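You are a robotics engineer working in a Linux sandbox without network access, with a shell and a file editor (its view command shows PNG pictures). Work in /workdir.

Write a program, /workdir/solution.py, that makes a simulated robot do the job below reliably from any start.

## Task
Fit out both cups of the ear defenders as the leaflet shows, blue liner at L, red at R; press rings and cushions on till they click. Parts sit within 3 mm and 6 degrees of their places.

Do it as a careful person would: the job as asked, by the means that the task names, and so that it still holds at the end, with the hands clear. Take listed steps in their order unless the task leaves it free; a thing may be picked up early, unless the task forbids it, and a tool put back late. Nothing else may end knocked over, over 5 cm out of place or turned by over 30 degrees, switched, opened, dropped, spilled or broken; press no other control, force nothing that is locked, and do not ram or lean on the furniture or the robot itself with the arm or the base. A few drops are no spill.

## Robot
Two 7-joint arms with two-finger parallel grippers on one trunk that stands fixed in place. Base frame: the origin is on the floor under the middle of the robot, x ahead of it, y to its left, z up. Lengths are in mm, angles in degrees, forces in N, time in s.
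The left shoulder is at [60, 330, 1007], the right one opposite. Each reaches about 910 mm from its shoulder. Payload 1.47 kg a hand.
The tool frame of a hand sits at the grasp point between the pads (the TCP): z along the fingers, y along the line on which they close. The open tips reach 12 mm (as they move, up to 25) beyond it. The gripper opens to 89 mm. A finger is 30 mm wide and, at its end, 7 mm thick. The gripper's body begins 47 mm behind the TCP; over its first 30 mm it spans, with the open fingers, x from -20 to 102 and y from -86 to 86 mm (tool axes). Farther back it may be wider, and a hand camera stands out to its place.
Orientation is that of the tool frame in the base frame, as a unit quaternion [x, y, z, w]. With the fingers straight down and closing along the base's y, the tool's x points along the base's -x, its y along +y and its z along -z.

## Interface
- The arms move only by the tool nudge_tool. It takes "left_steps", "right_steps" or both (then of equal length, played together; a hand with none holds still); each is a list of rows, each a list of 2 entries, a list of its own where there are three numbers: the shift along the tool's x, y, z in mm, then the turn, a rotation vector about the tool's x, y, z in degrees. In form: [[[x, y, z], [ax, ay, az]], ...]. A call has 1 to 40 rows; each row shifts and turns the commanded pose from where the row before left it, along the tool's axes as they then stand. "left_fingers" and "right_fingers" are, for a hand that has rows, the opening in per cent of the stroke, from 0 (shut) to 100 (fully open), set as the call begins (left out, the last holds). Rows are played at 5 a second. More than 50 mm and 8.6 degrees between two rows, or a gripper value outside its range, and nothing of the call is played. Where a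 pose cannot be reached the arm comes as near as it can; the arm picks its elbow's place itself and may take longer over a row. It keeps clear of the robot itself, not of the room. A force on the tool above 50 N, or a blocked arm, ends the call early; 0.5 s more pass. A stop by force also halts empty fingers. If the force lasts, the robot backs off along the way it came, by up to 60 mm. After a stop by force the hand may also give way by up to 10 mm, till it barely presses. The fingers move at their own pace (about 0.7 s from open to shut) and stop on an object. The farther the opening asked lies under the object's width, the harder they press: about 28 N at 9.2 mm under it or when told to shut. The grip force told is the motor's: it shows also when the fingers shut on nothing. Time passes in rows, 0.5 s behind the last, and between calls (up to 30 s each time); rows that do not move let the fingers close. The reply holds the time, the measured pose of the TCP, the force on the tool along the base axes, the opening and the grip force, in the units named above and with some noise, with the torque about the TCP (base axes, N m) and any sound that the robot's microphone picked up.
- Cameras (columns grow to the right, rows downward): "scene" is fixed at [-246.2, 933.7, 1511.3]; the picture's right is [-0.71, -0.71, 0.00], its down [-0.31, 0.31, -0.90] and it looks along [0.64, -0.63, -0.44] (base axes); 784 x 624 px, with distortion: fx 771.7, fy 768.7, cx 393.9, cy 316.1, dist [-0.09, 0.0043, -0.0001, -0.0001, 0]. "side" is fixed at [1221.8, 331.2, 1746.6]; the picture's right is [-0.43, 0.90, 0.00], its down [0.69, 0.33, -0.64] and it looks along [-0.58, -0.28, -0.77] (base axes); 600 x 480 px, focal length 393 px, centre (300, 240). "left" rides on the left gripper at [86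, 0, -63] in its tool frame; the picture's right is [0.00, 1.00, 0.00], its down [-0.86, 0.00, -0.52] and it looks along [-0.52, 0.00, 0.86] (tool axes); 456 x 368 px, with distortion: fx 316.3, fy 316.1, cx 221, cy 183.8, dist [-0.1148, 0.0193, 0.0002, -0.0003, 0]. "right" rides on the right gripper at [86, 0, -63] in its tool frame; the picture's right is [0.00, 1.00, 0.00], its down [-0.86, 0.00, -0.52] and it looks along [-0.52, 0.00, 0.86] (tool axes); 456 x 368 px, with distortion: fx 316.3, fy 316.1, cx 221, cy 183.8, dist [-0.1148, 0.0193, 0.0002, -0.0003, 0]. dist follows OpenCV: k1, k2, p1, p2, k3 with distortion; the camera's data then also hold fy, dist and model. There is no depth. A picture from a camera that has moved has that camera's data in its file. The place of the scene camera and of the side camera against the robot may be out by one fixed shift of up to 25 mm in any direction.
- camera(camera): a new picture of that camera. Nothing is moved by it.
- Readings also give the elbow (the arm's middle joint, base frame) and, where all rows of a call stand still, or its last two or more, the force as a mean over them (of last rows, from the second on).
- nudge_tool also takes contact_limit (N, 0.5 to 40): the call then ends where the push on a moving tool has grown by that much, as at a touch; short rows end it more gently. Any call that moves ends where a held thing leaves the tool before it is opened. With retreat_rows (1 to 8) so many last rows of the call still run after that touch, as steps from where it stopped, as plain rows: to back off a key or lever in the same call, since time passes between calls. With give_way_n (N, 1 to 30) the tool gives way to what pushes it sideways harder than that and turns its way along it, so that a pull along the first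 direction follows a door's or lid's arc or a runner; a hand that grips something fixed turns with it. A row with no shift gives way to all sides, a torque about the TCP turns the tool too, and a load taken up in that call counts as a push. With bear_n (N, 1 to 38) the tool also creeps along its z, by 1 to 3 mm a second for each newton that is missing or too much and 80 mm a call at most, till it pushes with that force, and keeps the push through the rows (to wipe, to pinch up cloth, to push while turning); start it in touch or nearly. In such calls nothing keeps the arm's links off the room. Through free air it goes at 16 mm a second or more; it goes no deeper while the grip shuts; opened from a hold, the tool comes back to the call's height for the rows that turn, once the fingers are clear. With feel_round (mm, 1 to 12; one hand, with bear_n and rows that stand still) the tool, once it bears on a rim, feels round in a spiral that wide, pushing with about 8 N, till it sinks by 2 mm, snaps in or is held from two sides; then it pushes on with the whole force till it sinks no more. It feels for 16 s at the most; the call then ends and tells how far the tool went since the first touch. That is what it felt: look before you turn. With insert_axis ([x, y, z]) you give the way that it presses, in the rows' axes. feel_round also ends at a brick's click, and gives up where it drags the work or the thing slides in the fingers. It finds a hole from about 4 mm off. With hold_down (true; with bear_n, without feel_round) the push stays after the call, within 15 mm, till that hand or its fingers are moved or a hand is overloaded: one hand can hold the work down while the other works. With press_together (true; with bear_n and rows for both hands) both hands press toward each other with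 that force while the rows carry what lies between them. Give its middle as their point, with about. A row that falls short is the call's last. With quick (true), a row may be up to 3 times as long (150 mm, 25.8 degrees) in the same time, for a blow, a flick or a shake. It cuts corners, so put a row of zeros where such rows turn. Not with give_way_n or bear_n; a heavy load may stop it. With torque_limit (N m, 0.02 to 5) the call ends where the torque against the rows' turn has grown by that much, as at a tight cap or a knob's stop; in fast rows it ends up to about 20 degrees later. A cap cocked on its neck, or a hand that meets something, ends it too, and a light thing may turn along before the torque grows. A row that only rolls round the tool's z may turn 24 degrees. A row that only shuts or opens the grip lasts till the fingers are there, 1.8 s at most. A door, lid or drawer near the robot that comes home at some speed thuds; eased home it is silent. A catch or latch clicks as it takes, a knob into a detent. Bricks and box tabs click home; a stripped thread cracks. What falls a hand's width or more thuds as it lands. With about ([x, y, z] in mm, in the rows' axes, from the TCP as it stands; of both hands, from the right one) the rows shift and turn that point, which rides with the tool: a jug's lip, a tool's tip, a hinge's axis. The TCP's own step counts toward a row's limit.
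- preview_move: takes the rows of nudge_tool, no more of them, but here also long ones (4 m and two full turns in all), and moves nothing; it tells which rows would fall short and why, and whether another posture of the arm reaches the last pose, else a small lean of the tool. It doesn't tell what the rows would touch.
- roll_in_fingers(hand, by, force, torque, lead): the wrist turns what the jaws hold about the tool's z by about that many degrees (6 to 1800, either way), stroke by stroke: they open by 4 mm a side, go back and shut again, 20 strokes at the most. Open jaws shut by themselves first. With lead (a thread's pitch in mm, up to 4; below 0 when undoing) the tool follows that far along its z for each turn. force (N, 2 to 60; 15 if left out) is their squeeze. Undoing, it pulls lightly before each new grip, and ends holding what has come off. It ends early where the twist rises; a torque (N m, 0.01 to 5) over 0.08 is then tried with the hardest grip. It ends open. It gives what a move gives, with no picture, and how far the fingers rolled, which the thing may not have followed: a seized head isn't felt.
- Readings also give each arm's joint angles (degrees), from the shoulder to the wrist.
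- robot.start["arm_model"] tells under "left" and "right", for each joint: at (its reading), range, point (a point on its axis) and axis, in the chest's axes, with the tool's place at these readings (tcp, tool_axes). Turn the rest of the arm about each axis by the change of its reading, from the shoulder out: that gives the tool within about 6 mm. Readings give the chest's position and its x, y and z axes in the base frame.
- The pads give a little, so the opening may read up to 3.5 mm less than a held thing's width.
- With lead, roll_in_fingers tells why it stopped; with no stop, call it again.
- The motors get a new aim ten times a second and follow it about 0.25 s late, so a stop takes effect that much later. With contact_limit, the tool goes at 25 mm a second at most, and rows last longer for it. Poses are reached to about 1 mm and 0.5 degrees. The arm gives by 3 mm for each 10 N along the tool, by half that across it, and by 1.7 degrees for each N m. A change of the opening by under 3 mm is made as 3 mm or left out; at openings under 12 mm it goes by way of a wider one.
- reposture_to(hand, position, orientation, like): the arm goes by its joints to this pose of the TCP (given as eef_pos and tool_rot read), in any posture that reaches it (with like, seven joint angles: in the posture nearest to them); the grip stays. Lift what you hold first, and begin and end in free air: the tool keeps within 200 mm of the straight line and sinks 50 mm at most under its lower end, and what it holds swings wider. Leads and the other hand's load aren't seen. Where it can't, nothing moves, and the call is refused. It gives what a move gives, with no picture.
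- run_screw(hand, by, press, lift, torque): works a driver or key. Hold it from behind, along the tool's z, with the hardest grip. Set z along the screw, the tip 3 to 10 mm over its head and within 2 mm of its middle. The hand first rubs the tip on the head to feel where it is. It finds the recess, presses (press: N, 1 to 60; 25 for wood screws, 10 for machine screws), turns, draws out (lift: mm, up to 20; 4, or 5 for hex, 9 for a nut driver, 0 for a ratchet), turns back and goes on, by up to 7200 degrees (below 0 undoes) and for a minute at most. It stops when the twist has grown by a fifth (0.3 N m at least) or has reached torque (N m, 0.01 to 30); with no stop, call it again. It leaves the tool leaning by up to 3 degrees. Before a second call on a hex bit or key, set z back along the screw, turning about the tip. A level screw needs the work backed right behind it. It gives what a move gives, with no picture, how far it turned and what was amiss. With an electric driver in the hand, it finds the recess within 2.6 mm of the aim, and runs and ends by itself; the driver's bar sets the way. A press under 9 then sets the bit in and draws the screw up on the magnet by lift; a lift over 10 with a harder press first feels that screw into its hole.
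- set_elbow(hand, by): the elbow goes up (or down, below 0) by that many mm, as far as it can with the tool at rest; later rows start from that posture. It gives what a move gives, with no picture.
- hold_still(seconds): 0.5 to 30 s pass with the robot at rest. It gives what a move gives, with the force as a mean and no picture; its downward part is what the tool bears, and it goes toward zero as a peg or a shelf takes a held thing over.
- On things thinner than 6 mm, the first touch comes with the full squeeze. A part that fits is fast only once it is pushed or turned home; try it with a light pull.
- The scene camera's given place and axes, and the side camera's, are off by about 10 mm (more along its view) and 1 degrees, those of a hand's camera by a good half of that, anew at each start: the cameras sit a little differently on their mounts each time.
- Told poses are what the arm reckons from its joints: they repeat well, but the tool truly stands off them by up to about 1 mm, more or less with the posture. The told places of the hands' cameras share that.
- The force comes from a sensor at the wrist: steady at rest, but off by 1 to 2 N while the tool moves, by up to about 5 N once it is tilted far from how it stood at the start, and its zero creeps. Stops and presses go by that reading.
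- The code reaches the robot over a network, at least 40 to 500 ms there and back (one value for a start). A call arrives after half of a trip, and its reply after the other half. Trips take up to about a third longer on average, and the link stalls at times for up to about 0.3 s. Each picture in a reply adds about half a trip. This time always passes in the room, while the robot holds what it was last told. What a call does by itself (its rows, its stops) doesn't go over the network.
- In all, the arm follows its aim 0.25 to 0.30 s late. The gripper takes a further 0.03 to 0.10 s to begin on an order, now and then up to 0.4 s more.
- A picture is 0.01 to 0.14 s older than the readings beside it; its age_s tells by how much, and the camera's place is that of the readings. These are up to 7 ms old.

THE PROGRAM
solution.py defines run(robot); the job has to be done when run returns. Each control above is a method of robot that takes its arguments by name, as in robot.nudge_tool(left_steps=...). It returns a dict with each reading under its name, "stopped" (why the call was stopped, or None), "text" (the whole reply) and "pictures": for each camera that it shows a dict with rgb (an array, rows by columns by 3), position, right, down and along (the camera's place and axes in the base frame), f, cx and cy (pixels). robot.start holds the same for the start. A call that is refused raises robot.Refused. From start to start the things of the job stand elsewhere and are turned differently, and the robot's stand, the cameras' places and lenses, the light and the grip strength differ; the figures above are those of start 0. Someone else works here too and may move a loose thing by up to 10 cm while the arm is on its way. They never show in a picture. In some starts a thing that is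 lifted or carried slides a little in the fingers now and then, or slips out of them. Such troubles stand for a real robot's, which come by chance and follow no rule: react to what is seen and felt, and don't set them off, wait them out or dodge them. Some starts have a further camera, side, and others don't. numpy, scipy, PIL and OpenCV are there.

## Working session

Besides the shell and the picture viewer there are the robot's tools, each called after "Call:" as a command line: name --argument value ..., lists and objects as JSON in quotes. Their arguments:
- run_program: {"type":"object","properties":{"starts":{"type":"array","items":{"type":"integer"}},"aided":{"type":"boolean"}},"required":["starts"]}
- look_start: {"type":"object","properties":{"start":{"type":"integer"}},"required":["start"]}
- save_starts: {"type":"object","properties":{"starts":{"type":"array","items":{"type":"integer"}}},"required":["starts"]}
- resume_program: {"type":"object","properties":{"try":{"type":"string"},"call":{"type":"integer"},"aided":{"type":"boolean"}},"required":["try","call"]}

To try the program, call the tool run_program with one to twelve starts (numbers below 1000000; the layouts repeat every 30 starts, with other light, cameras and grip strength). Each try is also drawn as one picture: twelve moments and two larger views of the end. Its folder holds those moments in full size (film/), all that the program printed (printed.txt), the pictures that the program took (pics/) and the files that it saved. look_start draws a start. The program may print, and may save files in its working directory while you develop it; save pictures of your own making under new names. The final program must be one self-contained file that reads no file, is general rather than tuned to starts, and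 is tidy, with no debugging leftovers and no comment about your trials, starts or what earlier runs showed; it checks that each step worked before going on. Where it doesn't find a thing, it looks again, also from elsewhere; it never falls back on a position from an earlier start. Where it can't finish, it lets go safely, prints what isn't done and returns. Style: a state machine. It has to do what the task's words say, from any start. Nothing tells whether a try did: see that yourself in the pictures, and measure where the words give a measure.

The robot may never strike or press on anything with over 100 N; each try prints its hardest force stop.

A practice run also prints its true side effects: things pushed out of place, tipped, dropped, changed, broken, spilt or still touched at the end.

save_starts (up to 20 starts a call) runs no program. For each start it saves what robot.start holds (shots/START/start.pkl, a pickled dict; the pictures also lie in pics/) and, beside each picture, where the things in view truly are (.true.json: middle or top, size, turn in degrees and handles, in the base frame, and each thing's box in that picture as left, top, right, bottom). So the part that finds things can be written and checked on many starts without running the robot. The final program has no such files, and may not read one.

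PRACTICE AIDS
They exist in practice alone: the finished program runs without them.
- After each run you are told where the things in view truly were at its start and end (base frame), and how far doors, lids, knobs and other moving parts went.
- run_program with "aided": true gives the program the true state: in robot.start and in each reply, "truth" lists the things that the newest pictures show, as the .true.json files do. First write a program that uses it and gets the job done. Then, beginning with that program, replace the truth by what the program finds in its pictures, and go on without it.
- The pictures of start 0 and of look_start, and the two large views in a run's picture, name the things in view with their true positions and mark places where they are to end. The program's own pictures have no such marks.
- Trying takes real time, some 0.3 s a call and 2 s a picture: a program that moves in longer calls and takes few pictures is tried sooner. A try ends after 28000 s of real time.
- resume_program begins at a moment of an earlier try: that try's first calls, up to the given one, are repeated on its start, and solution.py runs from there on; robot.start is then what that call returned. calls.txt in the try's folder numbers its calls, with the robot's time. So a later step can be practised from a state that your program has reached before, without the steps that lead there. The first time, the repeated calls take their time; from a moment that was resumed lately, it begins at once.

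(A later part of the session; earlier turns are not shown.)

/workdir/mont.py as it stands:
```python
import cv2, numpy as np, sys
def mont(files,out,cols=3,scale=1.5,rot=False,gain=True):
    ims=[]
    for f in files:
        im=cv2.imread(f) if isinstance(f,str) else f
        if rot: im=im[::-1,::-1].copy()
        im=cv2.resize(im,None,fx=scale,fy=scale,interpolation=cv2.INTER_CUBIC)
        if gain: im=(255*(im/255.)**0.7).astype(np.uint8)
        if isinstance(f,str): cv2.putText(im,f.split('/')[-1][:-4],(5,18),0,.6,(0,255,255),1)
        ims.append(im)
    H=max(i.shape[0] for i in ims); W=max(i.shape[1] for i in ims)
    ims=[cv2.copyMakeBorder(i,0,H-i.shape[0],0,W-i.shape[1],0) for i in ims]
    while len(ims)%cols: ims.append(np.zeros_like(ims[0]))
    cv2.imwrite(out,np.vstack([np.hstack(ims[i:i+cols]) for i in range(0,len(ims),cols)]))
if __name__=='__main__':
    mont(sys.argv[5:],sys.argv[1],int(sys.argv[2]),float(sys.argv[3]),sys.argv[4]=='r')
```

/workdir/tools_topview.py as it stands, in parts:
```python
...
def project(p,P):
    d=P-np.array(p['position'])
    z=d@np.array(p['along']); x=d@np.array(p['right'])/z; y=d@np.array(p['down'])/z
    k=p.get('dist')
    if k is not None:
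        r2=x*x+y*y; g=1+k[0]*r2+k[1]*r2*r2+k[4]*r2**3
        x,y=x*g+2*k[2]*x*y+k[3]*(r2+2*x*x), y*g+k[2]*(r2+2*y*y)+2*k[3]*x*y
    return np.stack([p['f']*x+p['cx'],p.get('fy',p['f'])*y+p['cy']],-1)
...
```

```bash
cd /workdir; sed -e 's/{.*//' -e 's/the force on the tool changed.*tool got//' runs/004_start5/printed.txt | cut -c1-190; P=runs/004_start5/pics; python3 mont.py view/a.png 6 0.7 n $(ls $P/*.png | grep -v -e 000_ -e side)
```

```text
left t 1.2 aim [ 420  330 1020] err [ 0.2  0.6 -0.3] 0.26 F [0.0, 0.2, -0.3] open 88.7 0.0 stop None q [  31  -26  -26  130  -12   74 -169] elb [  -1  395 1291] 
right t 3.0 aim [ 420 -330 1020] err [ 0.  -0.6  0.2] 0.11 F [-0.3, -0.1, 0.2] open 88.7 0.0 stop None q [  48  -31  -39  130  -20   76 -162] elb [   7 -439 1279] 
left t 6.4 aim [ 420  330 1020] err [-0.7  0.6  0.3] 19.95 F [0.1, -0.1, 0.1] open 88.7 0.1 stop None q [ 139 -111  -26  119  -75  155 -175] elb [294 505 948] 
right t 9.8 aim [ 420 -330 1020] err [-0.7 -0.9  0.2] 20.11 F [0.1, -0.2, 0.3] open 88.7 0.0 stop None q [ 139 -111  -26  119  -75  155 -175] elb [ 293 -505  948] 
left t 11.4 aim [ 420  330 1020] err [ 0.  -0.4  0.3] 109.95 F [0.0, 0.3, 0.0] open 88.7 0.1 stop None q [ 139 -111  -26  119  -75  155 -176] elb [294 504 948] 
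right t 13.1 aim [ 420 -330 1020] err [0.1 0.3 0. ] 110.11 F [-0.7, -0.5, 0.2] open 88.7 0.1 stop None q [ 139 -111  -26  119  -75  155 -175] elb [ 294 -505  948] 
left t 13.9 aim [ 600  280 1000] err [-179.8   51.7   20.2] 112.66 F [-0.1, 0.2, 0.0] open 88.7 0.0 stop None q [ 139 -111  -26  119  -75  155 -176] elb [293 505 948] 
taken ['stopped', 'text', 'taken', 'truth', 'pictures', 'tag', 'tool']
right t 14.8 aim [ 600 -280 1000] err [-180.3  -51.7   19.9] 112.71 F [0.0, -0.1, 0.0] open 88.7 0.1 stop None q [ 138 -110  -26  119  -75  155 -176] elb [ 293 -506  949] 
left t 15.8 aim [624.2 255.  844.4] err [-204.    76.6  175.8] 112.66 F [-0.1, 0.2, 0.0] open 88.7 0.1 stop None q [ 139 -111  -26  119  -75  155 -176] elb [293 505 948] 
left t 16.8 aim [623.3 255.  804.4] err [-203.1   76.6  215.9] 112.66 F [0.0, 0.3, -0.1] open 88.7 0.1 stop None q [ 139 -111  -26  119  -75  155 -176] elb [293 505 948] 
left t 17.7 aim [646.9 238.9 815.4] err [-226.7   92.7  204.9] 65.63 F [0.0, 0.3, 0.0] open 88.7 0.1 stop None q [ 139 -111  -26  119  -75  155 -176] elb [293 505 948] 
left t 18.6 aim [663.  244.4 822.8] err [-242.8   87.2  197.5] 19.95 F [0.0, 0.1, 0.0] open 88.7 0.0 stop None q [ 139 -111  -26  119  -75  155 -176] elb [293 505 948] 
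left t 19.5 aim [646.9 271.1 815.4] err [-226.7   60.5  204.9] 155.05 F [-0.1, 0.2, 0.0] open 88.7 0.1 stop None q [ 139 -111  -26  119  -75  155 -176] elb [293 505 948] 
left t 24.8 aim [663.  265.6 822.8] err [ 0.3  1.3 -0.8] 0.36 F [0.1, 0.1, 0.3] open 88.7 0.2 stop None q [ 139 -100  -70   87 -102  109  -47] elb [313 484 974] 
left t 28.6 aim [604.8 255.  807.2] err [-0.2  1.  -0.5] 0.24 F [-0.1, 0.2, 0.2] open 88.7 0.1 stop None q [ 104  -96  -99  139 -148   69   73] elb [180 600 970] 
left t 30.4 aim [520.2 253.  841.4] err [-0.6  0.7 -0.3] 0.41 F [-0.1, -0.1, 0.3] open 88.7 0.1 stop None q [ 101  -92  -83  146 -113   84   67] elb [ 168  607 1004] 
left t 31.7 aim [519.3 253.  801.4] err [-0.5  1.  -0.3] 0.42 F [0.0, 0.2, 0.1] open 88.7 0.1 stop None q [ 101  -93  -91  146 -120   81   68] elb [165 608 992] 
left t 34.3 aim [542.9 236.9 812.4] err [ 0.   1.  -0.6] 0.14 F [0.2, 0.2, -0.1] open 88.7 0.0 stop None q [123 -93 -81 122 -98 103 108] elb [264 547 999] 
left t 36.6 aim [559.  242.4 819.8] err [ 0.2  1.6 -1. ] 0.26 F [-0.2, 0.1, 0.0] open 88.7 0.0 stop None q [125 -97 -78 113 -92 104 146] elb [269 541 984] 
left t 41.1 aim [542.9 269.1 812.4] err [ 0.   0.7 -0.6] 0.17 F [0.1, 0.1, 0.1] open 88.7 0.1 stop None q [110 -97 -82 125 -92  91   9] elb [208 587 981] 
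left t 43.5 aim [559.  263.6 819.8] err [ 0.4  1.2 -0.5] 0.23 F [-0.2, 0.3, -0.3] open 88.7 0.0 stop None q [121 -90 -81 113 -87  98 -36] elb [ 254  556 1014] 
left t 47.2 aim [500.8 253.  804.2] err [ 0.2  1.1 -0.8] 0.24 F [-0.3, 0.0, 0.1] open 88.7 0.0 stop None q [  90  -93 -103  159 -152   74   78] elb [112 622 980] 
left t 48.7 aim [450 330 950] err [-0.1 -0.1 -0.7] 0.29 F [-0.1, 0.1, -0.1] open 88.7 0.1 stop None q [ 81 -94 -60 154 -89  89  55] elb [  60  628 1015] 
right t 49.7 aim [ 609.2 -211.   844.4] err [-189.5 -121.   175.5] 112.71 F [-0.1, 0.2, 0.5] open 88.7 0.1 stop None q [ 138 -110  -26  119  -75  155 -176] elb [ 293 -506  949] 
right t 50.6 aim [ 608.3 -211.   804.4] err [-188.6 -121.   215.5] 112.71 F [-0.1, 0.0, 0.2] open 88.7 0.0 stop None q [ 138 -110  -26  119  -75  155 -176] elb [ 293 -506  949] 
right t 51.5 aim [ 631.9 -227.1  815.4] err [-212.2 -104.9  204.5] 155.19 F [-0.1, 0.0, 0.2] open 88.7 0.1 stop None q [ 138 -110  -26  119  -75  155 -176] elb [ 293 -506  949] 
right t 56.6 aim [ 648.  -221.6  822.8] err [-0.5  0.4 -1. ] 0.16 F [-0.5, -0.1, 0.3] open 88.7 0.0 stop None q [141 -99 -72  90 -99 108 -42] elb [ 319 -473  978] 
right t 61.6 aim [ 637.5 -192.8  820.1] err [-0.8  0.2  0. ] 0.4 F [0.0, 0.3, 0.5] open 88.7 0.1 stop None q [ 145  -97  -75   94 -105  110  115] elb [ 329 -456  985] 
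right t 63.5 aim [ 648.  -200.4  822.8] err [-1.2  0.6 -0.4] 0.08 F [-0.5, 0.3, 0.0] open 88.7 0.0 stop None q [144 -98 -72  88 -99 107 140] elb [ 326 -461  981] 
right t 67.2 aim [ 589.8 -211.   807.2] err [-1.1  0.7 -0.6] 0.47 F [0.2, 0.4, 0.1] open 88.7 0.1 stop None q [ 112  -86  -99  140 -144   70   85] elb [ 217 -582 1021] 
right t 69.0 aim [ 503.2 -204.   845.4] err [-1.4  0.7  0.2] 0.41 F [-0.2, 0.2, 0.0] open 88.7 0.1 stop None q [ 109  -84  -83  146 -109   81   77] elb [ 202 -589 1046] 
right t 70.4 aim [ 502.3 -204.   805.4] err [-1.7  0.4  0.4] 0.38 F [-0.3, 0.1, -0.2] open 88.7 0.1 stop None q [ 109  -85  -90  146 -116   79   79] elb [ 204 -589 1034] 
right t 72.9 aim [ 525.9 -220.1  816.4] err [-0.9  0.5  0.5] 0.35 F [-0.4, 0.3, -0.2] open 88.7 0.1 stop None q [114 -84 -86 127 -85  80  16] elb [ 224 -576 1041] 
right t 75.2 aim [ 542.  -214.6  823.8] err [-0.6  0.2  0.1] 0.3 F [-0.7, 0.1, 0.2] open 88.7 0.0 stop None q [124 -81 -86 115 -80  90 -30] elb [ 266 -539 1057] 
right t 79.8 aim [ 525.9 -187.9  816.4] err [-0.8  0.1 -0. ] 0.3 F [-0.1, 0.0, -0.1] open 88.7 0.0 stop None q [128 -73 -89 122 -84  86 114] elb [ 273 -519 1094] 
right t 82.1 aim [ 542.  -193.4  823.8] err [-0.5  0.5  0.5] 0.36 F [-0.1, 0.2, 0.0] open 88.7 0.1 stop None q [127 -74 -90 114 -75  84 151] elb [ 273 -522 1087] 
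right t 85.8 aim [ 483.8 -204.   808.2] err [-0.7  1.  -0.3] 0.4 F [0.0, 0.5, 0.1] open 88.7 0.0 stop None q [ 108  -57  -96  157 -139   63  111] elb [ 186 -552 1160] 
right t 88.4 aim [588.   1. 968.] err [0.3 0.6 0.6] 0.52 F [-0.1, 0.5, 0.0] open 88.7 0.1 stop None q [154 -57 -88 102 -86  78  80] elb [ 303 -391 1168] 
right t 90.2 aim [638.7 -67.7 868.4] err [0.1 0.4 0. ] 0.52 F [-0.4, 0.3, 0.7] open 88.7 0.0 stop None q [147 -65 -97 106 -97  68  78] elb [ 313 -434 1124] 
right t 91.5 aim [637.8 -67.7 828.4] err [-1.1  0.8 -0.5] 0.52 F [-0.3, 0.2, 0.1] open 88.7 0.1 stop None q [ 148  -67 -101  107 -101   65   81] elb [ 320 -432 1111] 
right t 94.0 aim [661.3 -83.8 839.4] err [-0.9  0.1 -0.2] 0.64 F [-0.5, 0.4, -0.2] open 88.7 0.0 stop None q [152 -75 -97  85 -75  75  11] elb [ 335 -418 1079] 
right t 96.3 aim [677.5 -78.3 846.8] err [-0.2  0.8 -0.5] 0.51 F [-0.3, 0.3, -0.1] open 88.7 0.1 stop None q [166 -76 -97  64 -74  90 -41] elb [ 350 -347 1072] 
right t 100.9 aim [661.3 -51.5 839.4] err [-0.3  0.3  0.2] 0.3 F [-0.1, 0.6, 0.0] open 88.7 0.0 stop None q [ 169  -68 -107   72  -74   84  102] elb [ 342 -333 1101] 
right t 103.2 aim [677.5 -57.1 846.8] err [-0.8  0.1 -0. ] 0.36 F [-0.2, 0.3, 0.0] open 88.7 0.2 stop None q [ 171  -71 -107   61  -64   86  138] elb [ 346 -323 1089] 
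right t 106.9 aim [619.3 -67.7 831.2] err [-0.8  0.9  0.5] 0.49 F [0.0, 0.5, -0.1] open 88.7 0.0 stop None q [ 151  -49 -114  120 -121   55  110] elb [ 290 -402 1182] 
right t 109.4 aim [ 450 -330  950] err [-0.5  0.2 -0.6] 0.38 F [-0.3, 0.6, -0.2] open 88.7 0.2 stop None q [ 60 -59 -57 155 -71  53  49] elb [ -21 -557 1181] 
left t 112.0 aim [588.   1. 968.] err [ 1.   0.5 -1.8] 0.26 F [-0.2, 0.2, 0.0] open 88.7 0.1 stop None q [155 -68 -81 103 -96  88  80] elb [ 325  398 1124] 
left t 113.7 aim [645.6  64.1 868.4] err [ 1.   1.1 -1.6] 0.26 F [-0.2, 0.0, 0.1] open 88.7 0.1 stop None q [ 147  -76  -90  105 -106   78   76] elb [ 328  440 1077] 
left t 115.1 aim [644.7  64.1 828.4] err [ 0.3  1.5 -1.7] 0.26 F [-0.3, 0.2, 0.1] open 88.7 0.0 stop None q [ 148  -78  -94  106 -109   75   78] elb [ 331  440 1064] 
left t 117.6 aim [668.2  48.  839.4] err [ 0.9  0.6 -1.9] 0.45 F [0.2, 0.1, -0.1] open 88.7 0.1 stop None q [170 -80 -91  69 -91  95 103] elb [ 354  331 1055] 
left t 121.1 aim [668.2  80.3 839.4] err [ 0.8  1.1 -1.6] 0.36 F [0.0, 0.1, 0.0] open 88.7 0.0 stop None q [153 -86 -86  82 -88  85  11] elb [ 344  414 1034] 
left t 123.5 aim [684.4  74.7 846.8] err [ 1.   1.  -1.8] 0.41 F [0.0, 0.5, 0.0] open 88.7 0.0 stop None q [168 -82 -89  60 -84  96 -41] elb [ 354  338 1051] 
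left t 127.2 aim [626.2  64.1 831.2] err [ 0.5  1.3 -1.1] 0.2 F [-0.1, 0.0, 0.0] open 88.7 0.1 stop None q [ 141  -89  -94  122 -141   83   89] elb [ 322  472 1010] 
left t 129.9 aim [560 480 900] err [1.2 0.6 0.4] 0.34 F [-0.7, -0.4, 0.0] open 88.7 0.1 stop None q [102 -85 -73 105 -81 104  28] elb [ 168  604 1048] 
left t 131.7 aim [560 480 800] err [0.7 1.  0. ] 0.28 F [0.0, 0.0, -0.2] open 88.7 0.1 stop None q [ 99 -92 -83 109 -90  97  28] elb [ 159  611 1003] 
left t 135.5 aim [560 480 750] err [ 0.7  1.4 11.8] 0.2 F [-0.2, -0.1, 0.6] open 88.7 0.1 stop stopped in row 16 (left hand):  q [ 99 -94 -88 110 -93  94  28] elb [156 611 991] 
left t 137.0 aim [560.7 481.4 761.8] err [0. 0. 0.] 0.0 F [0.0, 0.0, 0.5] open 88.7 0.3 stop None q [ 99 -94 -88 110 -93  94  28] elb [157 611 991] 
left t 138.4 aim [560 480 800] err [-0.1  0.3  0.4] 0.2 F [-0.1, 0.3, -0.2] open 56.0 0.1 stop None q [ 99 -90 -84 110 -88  96  28] elb [ 158  611 1010] 
left t 141.4 aim [560 480 750] err [ 0.   0.3 21.3] 0.2 F [0.0, 0.2, 0.7] open 56.0 0.2 stop stopped in row 12 (left hand):  q [ 99 -92 -87 110 -91  94  28] elb [156 611 997] 
left t 142.9 aim [560.  480.3 771.3] err [0. 0. 0.] 0.0 F [0.1, 0.3, 0.5] open 56.0 0.0 stop None q [ 99 -92 -87 110 -91  94  28] elb [156 611 997] 
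left t 144.3 aim [560 480 800] err [ 0.  -0.5  0. ] 0.38 F [-0.1, 0.4, -0.1] open 26.8 0.2 stop None q [ 99 -90 -84 110 -88  96  29] elb [ 158  611 1012] 
left t 147.2 aim [560 480 750] err [-0.1 -0.3 24.7] 0.38 F [0.1, -0.1, 0.3] open 26.8 0.1 stop stopped in row 11 (left hand):  q [ 99 -92 -86 110 -91  94  29] elb [157 611 999] 
left t 148.6 aim [559.9 479.7 774.7] err [0.  0.1 0. ] 0.0 F [0.1, -0.1, 0.0] open 26.8 0.1 stop None q [ 99 -92 -86 110 -91  94  29] elb [156 611 999] 
left t 150.1 aim [560 480 800] err [-0.1  0.  -0.1] 0.28 F [0.2, 0.3, -0.2] open 0.0 22.8 stop None q [ 99 -90 -84 110 -88  95  28] elb [ 156  612 1011] 
left t 153.0 aim [560 480 750] err [ 0.2  0.3 24.2] 0.28 F [0.0, 0.2, 0.5] open 0.0 22.6 stop stopped in row 11 (left hand):  q [ 99 -92 -87 110 -91  94  28] elb [156 612 998] 
left t 154.4 aim [560.2 480.3 774.2] err [0.  0.1 0. ] 0.0 F [0.2, 0.4, 0.1] open 0.0 22.7 stop None q [ 98 -92 -87 110 -91  94  28] elb [155 612 998] 
left t 156.1 aim [560 480 800] err [-0.2  0.  -0.3] 0.37 F [0.1, 0.1, -0.2] open 56.4 0.2 stop None q [  88  -96  -85  123 -100   84   30] elb [100 624 982] 
left t 158.8 aim [560 480 750] err [-0.2 -0.2 24.5] 0.26 F [-0.1, -0.2, 0.5] open 56.4 0.1 stop stopped in row 11 (left hand):  q [  87  -96  -89  123 -102   82   30] elb [ 98 623 975] 
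left t 160.3 aim [559.8 479.8 774.5] err [0. 0. 0.] 0.12 F [0.0, -0.1, 0.3] open 56.0 0.1 stop None q [  87  -96  -89  123 -102   82   30] elb [ 98 623 975] 
left t 161.9 aim [560 480 800] err [-0.4  0.2  0.2] 0.12 F [0.0, -0.2, -0.1] open 56.4 0.1 stop None q [  77  -97  -92  133 -112   67   32] elb [ 45 625 970] 
left t 164.6 aim [560 480 750] err [ 0.   0.3 25.9] 0.12 F [-0.3, -0.1, 0.5] open 56.4 0.1 stop stopped in row 11 (left hand):  q [  77  -98  -96  132 -115   65   33] elb [ 45 624 963] 
left t 166.1 aim [560.  480.3 775.9] err [0.1 0.  0. ] 0.0 F [-0.1, 0.1, 0.5] open 56.4 0.2 stop None q [  77  -98  -96  132 -115   65   33] elb [ 45 624 963] 
left t 167.7 aim [560 480 800] err [-0.6 -0.2 -0.6] 0.39 F [0.1, -0.1, -0.2] open 56.4 0.1 stop None q [  69  -96 -101  138 -129   49   39] elb [  6 620 965] 
left t 170.4 aim [560 480 750] err [-0.5  0.  25.4] 0.41 F [-0.3, 0.4, 0.5] open 56.0 0.0 stop stopped in row 11 (left hand):  q [  70  -98 -105  136 -133   48   40] elb [  7 618 955] 
left t 171.8 aim [559.5 480.  775.4] err [ 0.  -0.1  0.1] 0.11 F [-0.2, 0.3, 0.4] open 56.0 0.0 stop None q [  70  -98 -105  136 -133   48   40] elb [  7 618 955] 
left t 173.9 aim [560 480 800] err [-0.5 -0.1 -0.5] 0.13 F [0.1, -0.1, 0.0] open 0.0 21.2 stop None q [ 87 -84 -90 123 -93  74  31] elb [  98  624 1037] 
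left t 176.4 aim [560 480 750] err [-0.3 -0.1 26.9] 0.18 F [-0.1, 0.1, 0.3] open 0.0 21.5 stop stopped in row 10 (left hand):  q [ 88 -85 -94 123 -96  72  32] elb [ 100  624 1030] 
left t 177.9 aim [559.7 479.9 776.9] err [0.  0.1 0. ] 0.11 F [0.1, 0.2, -0.1] open 0.0 21.5 stop None q [ 88 -85 -94 123 -96  72  32] elb [ 100  624 1030] 
left t 179.5 aim [560 480 800] err [-0.5 -0.2 -0.2] 0.26 F [0.0, 0.0, 0.1] open 0.0 20.8 stop None q [  78  -88  -95  132 -108   60   35] elb [  48  627 1013] 
left t 182.1 aim [560 480 750] err [-0.2  0.2 27.9] 0.26 F [0.0, 0.1, 0.5] open 0.0 21.2 stop stopped in row 10 (left hand):  q [  78  -90  -98  132 -112   58   35] elb [  49  627 1002] 
left t 183.6 aim [559.8 480.2 777.9] err [-1.  -0.4  0.1] 0.0 F [-0.1, -0.1, 0.6] open 0.0 21.8 stop None q [  78  -90  -98  132 -112   58   36] elb [  49  627 1002] 
left t 185.2 aim [560 480 800] err [-0.5 -0.1  0. ] 0.35 F [0.0, 0.0, 0.0] open 0.0 21.0 stop None q [  70  -94 -101  137 -128   47   39] elb [  8 622 976] 
left t 187.8 aim [560 480 750] err [-0.7 -0.5 27.2] 0.16 F [-0.1, 0.1, 0.7] open 0.0 21.0 stop stopped in row 10 (left hand):  q [  70  -96 -105  136 -132   46   40] elb [  9 620 966] 
left t 189.2 aim [559.3 479.5 777.2] err [0. 0. 0.] 0.0 F [0.0, -0.2, 0.4] open 0.0 21.5 stop None q [  70  -96 -105  136 -132   46   40] elb [  9 620 966] 
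left t 191.2 aim [560 480 900] err [0.7 0.2 0.1] 0.34 F [-0.2, 0.3, -0.2] open 0.0 21.3 stop None q [ 98 -70 -83 105 -69  91  25] elb [ 152  593 1111] 
```

View /workdir/view/a.png

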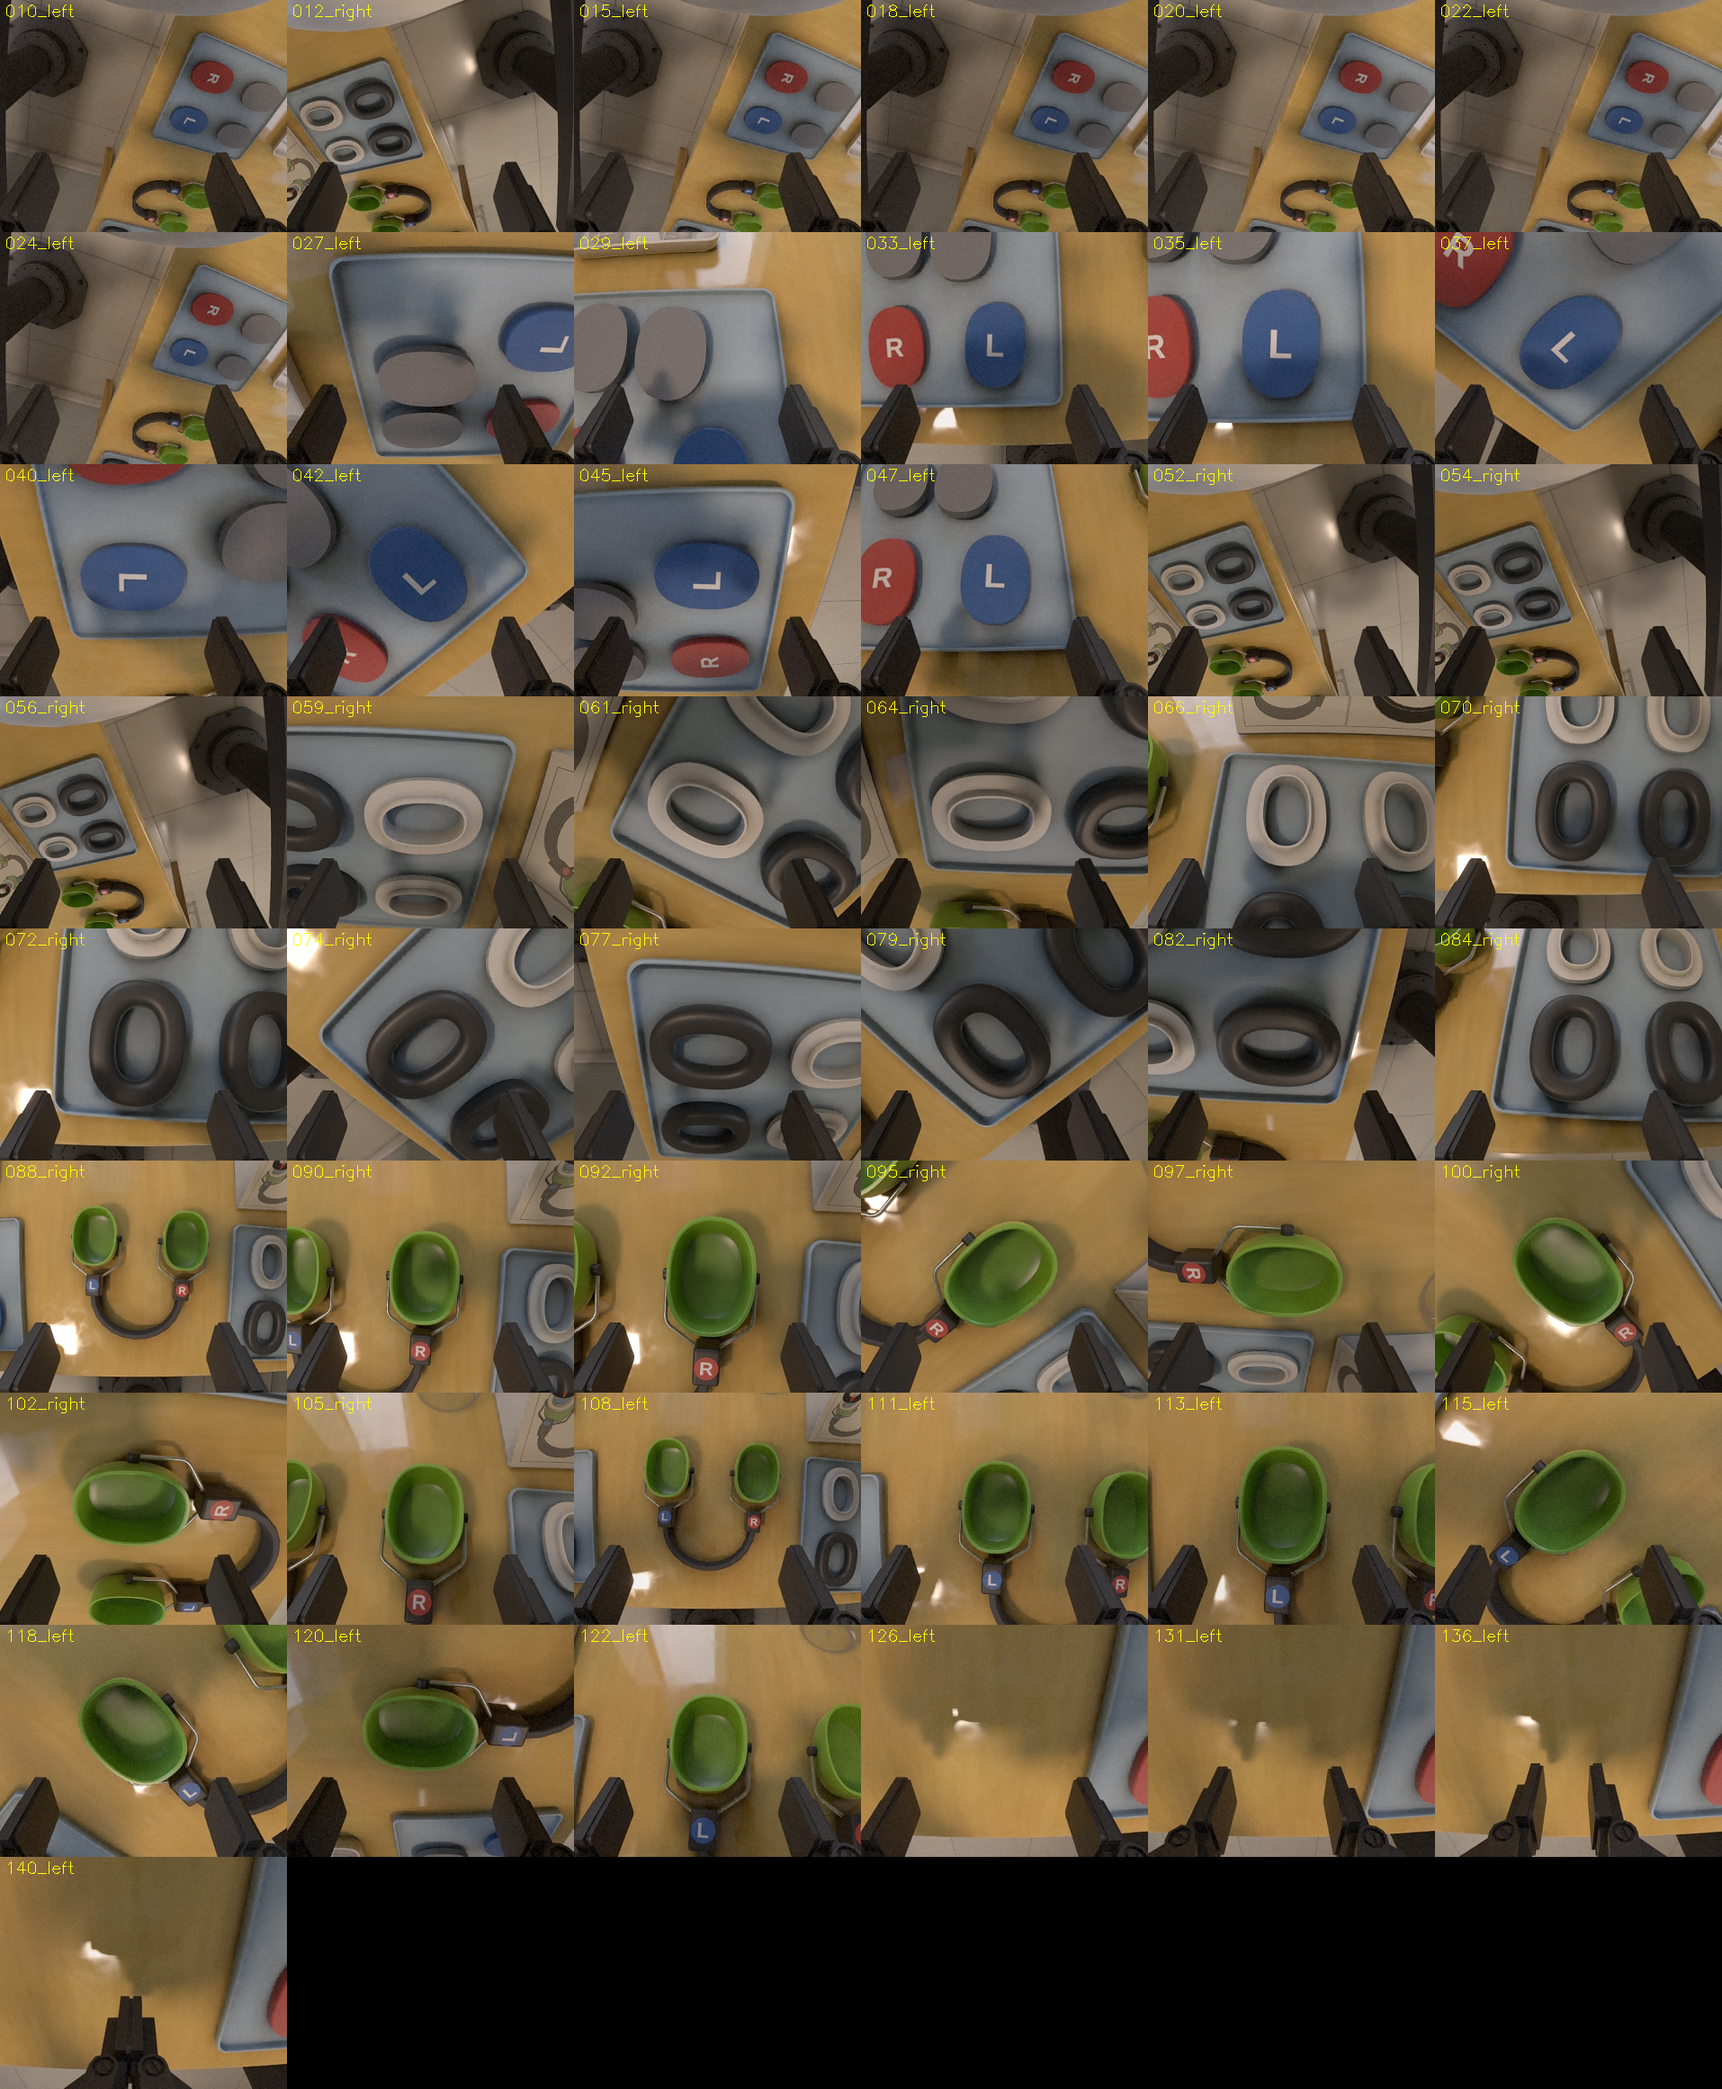

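```bash
cd /workdir; cat > geo.py <<'E'
import pickle, numpy as np, cv2
from scipy.spatial.transform import Rotation as Rot
from scipy.optimize import least_squares
from scipy.ndimage import map_coordinates, gaussian_filter1d
def cam(p,fix=np.zeros(6)):
    A=np.stack([p['right'],p['down'],p['along']],1); u,_,vt=np.linalg.svd(A); A=u@vt
    return np.array(p['position'])+A@fix[:3], A@Rot.from_rotvec(np.radians(fix[3:])).as_matrix()
def project(p,P,fix=np.zeros(6)):
    c,A=cam(p,fix); d=(P-c)@A; x=d[...,0]/d[...,2]; y=d[...,1]/d[...,2]; k=p['dist']
    r2=x*x+y*y; g=1+k[0]*r2+k[1]*r2*r2
    x,y=x*g+2*k[2]*x*y+k[3]*(r2+2*x*x), y*g+k[2]*(r2+2*y*y)+2*k[3]*x*y
    return np.stack([p['f']*x+p['cx'],p['fy']*y+p['cy']],-1)
def oval(a,b,n,N=90):
    t=(np.arange(N)+.5)*2*np.pi/N; d=np.stack([np.cos(t)*a,np.sin(t)*b],1)
    r=((np.abs(d[:,0])/a)**n+(np.abs(d[:,1])/b)**n)**(-1/n)
    return d*r[:,None]
def place(q,pose,z):
    c,s=np.cos(np.radians(pose[2])),np.sin(np.radians(pose[2]))
    return np.stack([pose[0]+c*q[:,0]-s*q[:,1],pose[1]+s*q[:,0]+c*q[:,1],np.full(len(q),z)],1)
def load(f):
    return [dict(list(s['pictures'].values())[0],tag=s['tag'],side=list(s['pictures'])[0],tool=s['tool']) for s in pickle.load(open(f,'rb'))]
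def rect(p,pose,z,fix=np.zeros(6),s=.25,h=(55,45)):
    X,Y=np.meshgrid(np.arange(h[0],-h[0],-s),np.arange(h[1],-h[1],-s),indexing='ij')
    uv=project(p,place(np.stack([X.ravel(),Y.ravel()],1),pose,z),fix).reshape(*X.shape,2).astype(np.float32)
    return cv2.remap(p['rgb'],uv[...,0],uv[...,1],cv2.INTER_CUBIC)[...,::-1].copy()
def edges(p,uv,R):
    t=np.roll(uv,-1,0)-np.roll(uv,1,0); t/=np.linalg.norm(t,axis=1)[:,None]; n=np.stack([t[:,1],-t[:,0]],1)
    s=np.arange(-R-2,R+2.01,.25)
    im=cv2.GaussianBlur(p['rgb'].astype(np.float32),(0,0),.7)
    pr=0
    for k in (-1.5,0,1.5):
        q=(uv[:,None]+n[:,None]*s[None,:,None]+k*t[:,None]).astype(np.float32)
        pr=pr+cv2.remap(im,q[...,0],q[...,1],cv2.INTER_CUBIC)/3
    g=np.linalg.norm(gaussian_filter1d(pr,2,axis=1,order=1),axis=2)*4
    g[:,:8]=0; g[:,-8:]=0
    i=g.argmax(1); ok=(i>8)&(i<len(s)-9)&(g.max(1)>2.5)&(uv[:,1]<290)&(uv[:,1]>4)&(uv[:,0]>4)&(uv[:,0]<450)
    return uv+n*s[i][:,None],n,ok
def adjust(S,objs,fix,sides,Rs=(8,5,3,2,2),free_fix=True):
    # objs: list of dict(views, pose, rings=[[a,b,n,z],...])
    for R in Rs:
        obs=[]
        for io,o in enumerate(objs):
            for v in o['views']:
                for ir,r in enumerate(o['rings']):
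                    uv=project(S[v],place(oval(*r[:3]),o['pose'],r[3]),fix[S[v]['side']])
                    e,n,ok=edges(S[v],uv,min(R,o.get('R',99))); obs.append((io,v,ir,e,n,ok))
        x0=np.concatenate([fix[s] for s in sides]+[np.r_[o['pose'],np.ravel(o['rings'])] for o in objs])
        def unpack(x):
            f=dict(fix); f.update({s:x[6*i:6*i+6] for i,s in enumerate(sides)}); k=6*len(sides); out=[]
            for o in objs:
                m=3+4*len(o['rings']); out.append((x[k:k+3],x[k+3:k+m].reshape(-1,4))); k+=m
            return f,out
        def res(x):
            f,O=unpack(x); out=[]
            for io,v,ir,e,n,ok in obs:
                r=O[io][1][ir]; uv=project(S[v],place(oval(*r[:3]),O[io][0],r[3]),f[S[v]['side']])
                out.append(((uv-e)*n).sum(1)[ok])
            return np.concatenate(out)
        sol=least_squares(res,x0,loss='cauchy',f_scale=max(.5,R/4),max_nfev=12)
        fix,O=unpack(sol.x)
        for o,(ps,rg) in zip(objs,O): o['pose']=ps; o['rings']=rg
    print('median res',np.median(np.abs(sol.fun)))
    return fix
E
cat > g1.py <<'E'
from geo import *
from mont import mont
np.set_printoptions(precision=2,suppress=True)
S=load('runs/004_start5/shots.pkl')
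idx=lambda tag,side:[i for i,s in enumerate(S) if s['tag']==tag and s['side']==side]
fix={'left':np.zeros(6),'right':np.zeros(6)}
objs=[dict(views=idx('liner','left'),pose=np.array([559,253,-2.]),rings=[[39,28,2.5,764]]),
      dict(views=idx('ring','right')[3:]+idx('cushion','right')[:0],pose=np.array([648,-211,0.]),rings=[[43,32,2.5,763]]),
      dict(views=idx('cup','right'),pose=np.array([677.5,-67.7,-3.]),rings=[[43,32,2.5,786]]),
      dict(views=idx('cup','left'),pose=np.array([684.4,64.1,-3.]),rings=[[43,32,2.5,786]])]
fix=adjust(S,objs,fix,['left','right'],Rs=(16,12,8,5,3,2,2))
print(fix)
for o in objs: print(o['pose'],o['rings'])
pickle.dump((fix,objs),open('g1.pkl','wb'))
ims=[]
for o in objs:
    for v in o['views'][:6]:
        im=rect(S[v],o['pose'],o['rings'][0][3],fix[S[v]['side']],s=.333)
        q=oval(*o['rings'][0][:3],40)
        for x,y in q: cv2.circle(im,(int(round((45-y)/.333)),int(round((55-x)/.333))),1,(255,0,255),-1)
        ims.append(im)
mont(ims,'view/a.png',6,1)
E
python3 g1.py
```

```text
median res 0.29038643208869275
{'left': array([ 4.27,  3.94, -3.58,  0.51,  0.28,  0.05]), 'right': array([ 5.37, -2.48,  3.44, -0.19, -0.6 ,  2.75])}
[558.67 253.72  -1.89] [[ 38.39  27.46   2.4  762.92]]
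[ 649.55 -212.48   -3.96] [[ 41.11  30.77   2.39 766.11]]
[678.76 -69.1   -6.41] [[ 41.28  30.68   2.39 787.78]]
[683.15  62.97   0.43] [[ 41.85  30.7    2.12 785.39]]/workdir/geo.py:15: RuntimeWarning: invalid value encountered in power
  r=((np.abs(d[:,0])/a)**n+(np.abs(d[:,1])/b)**n)**(-1/n)
```

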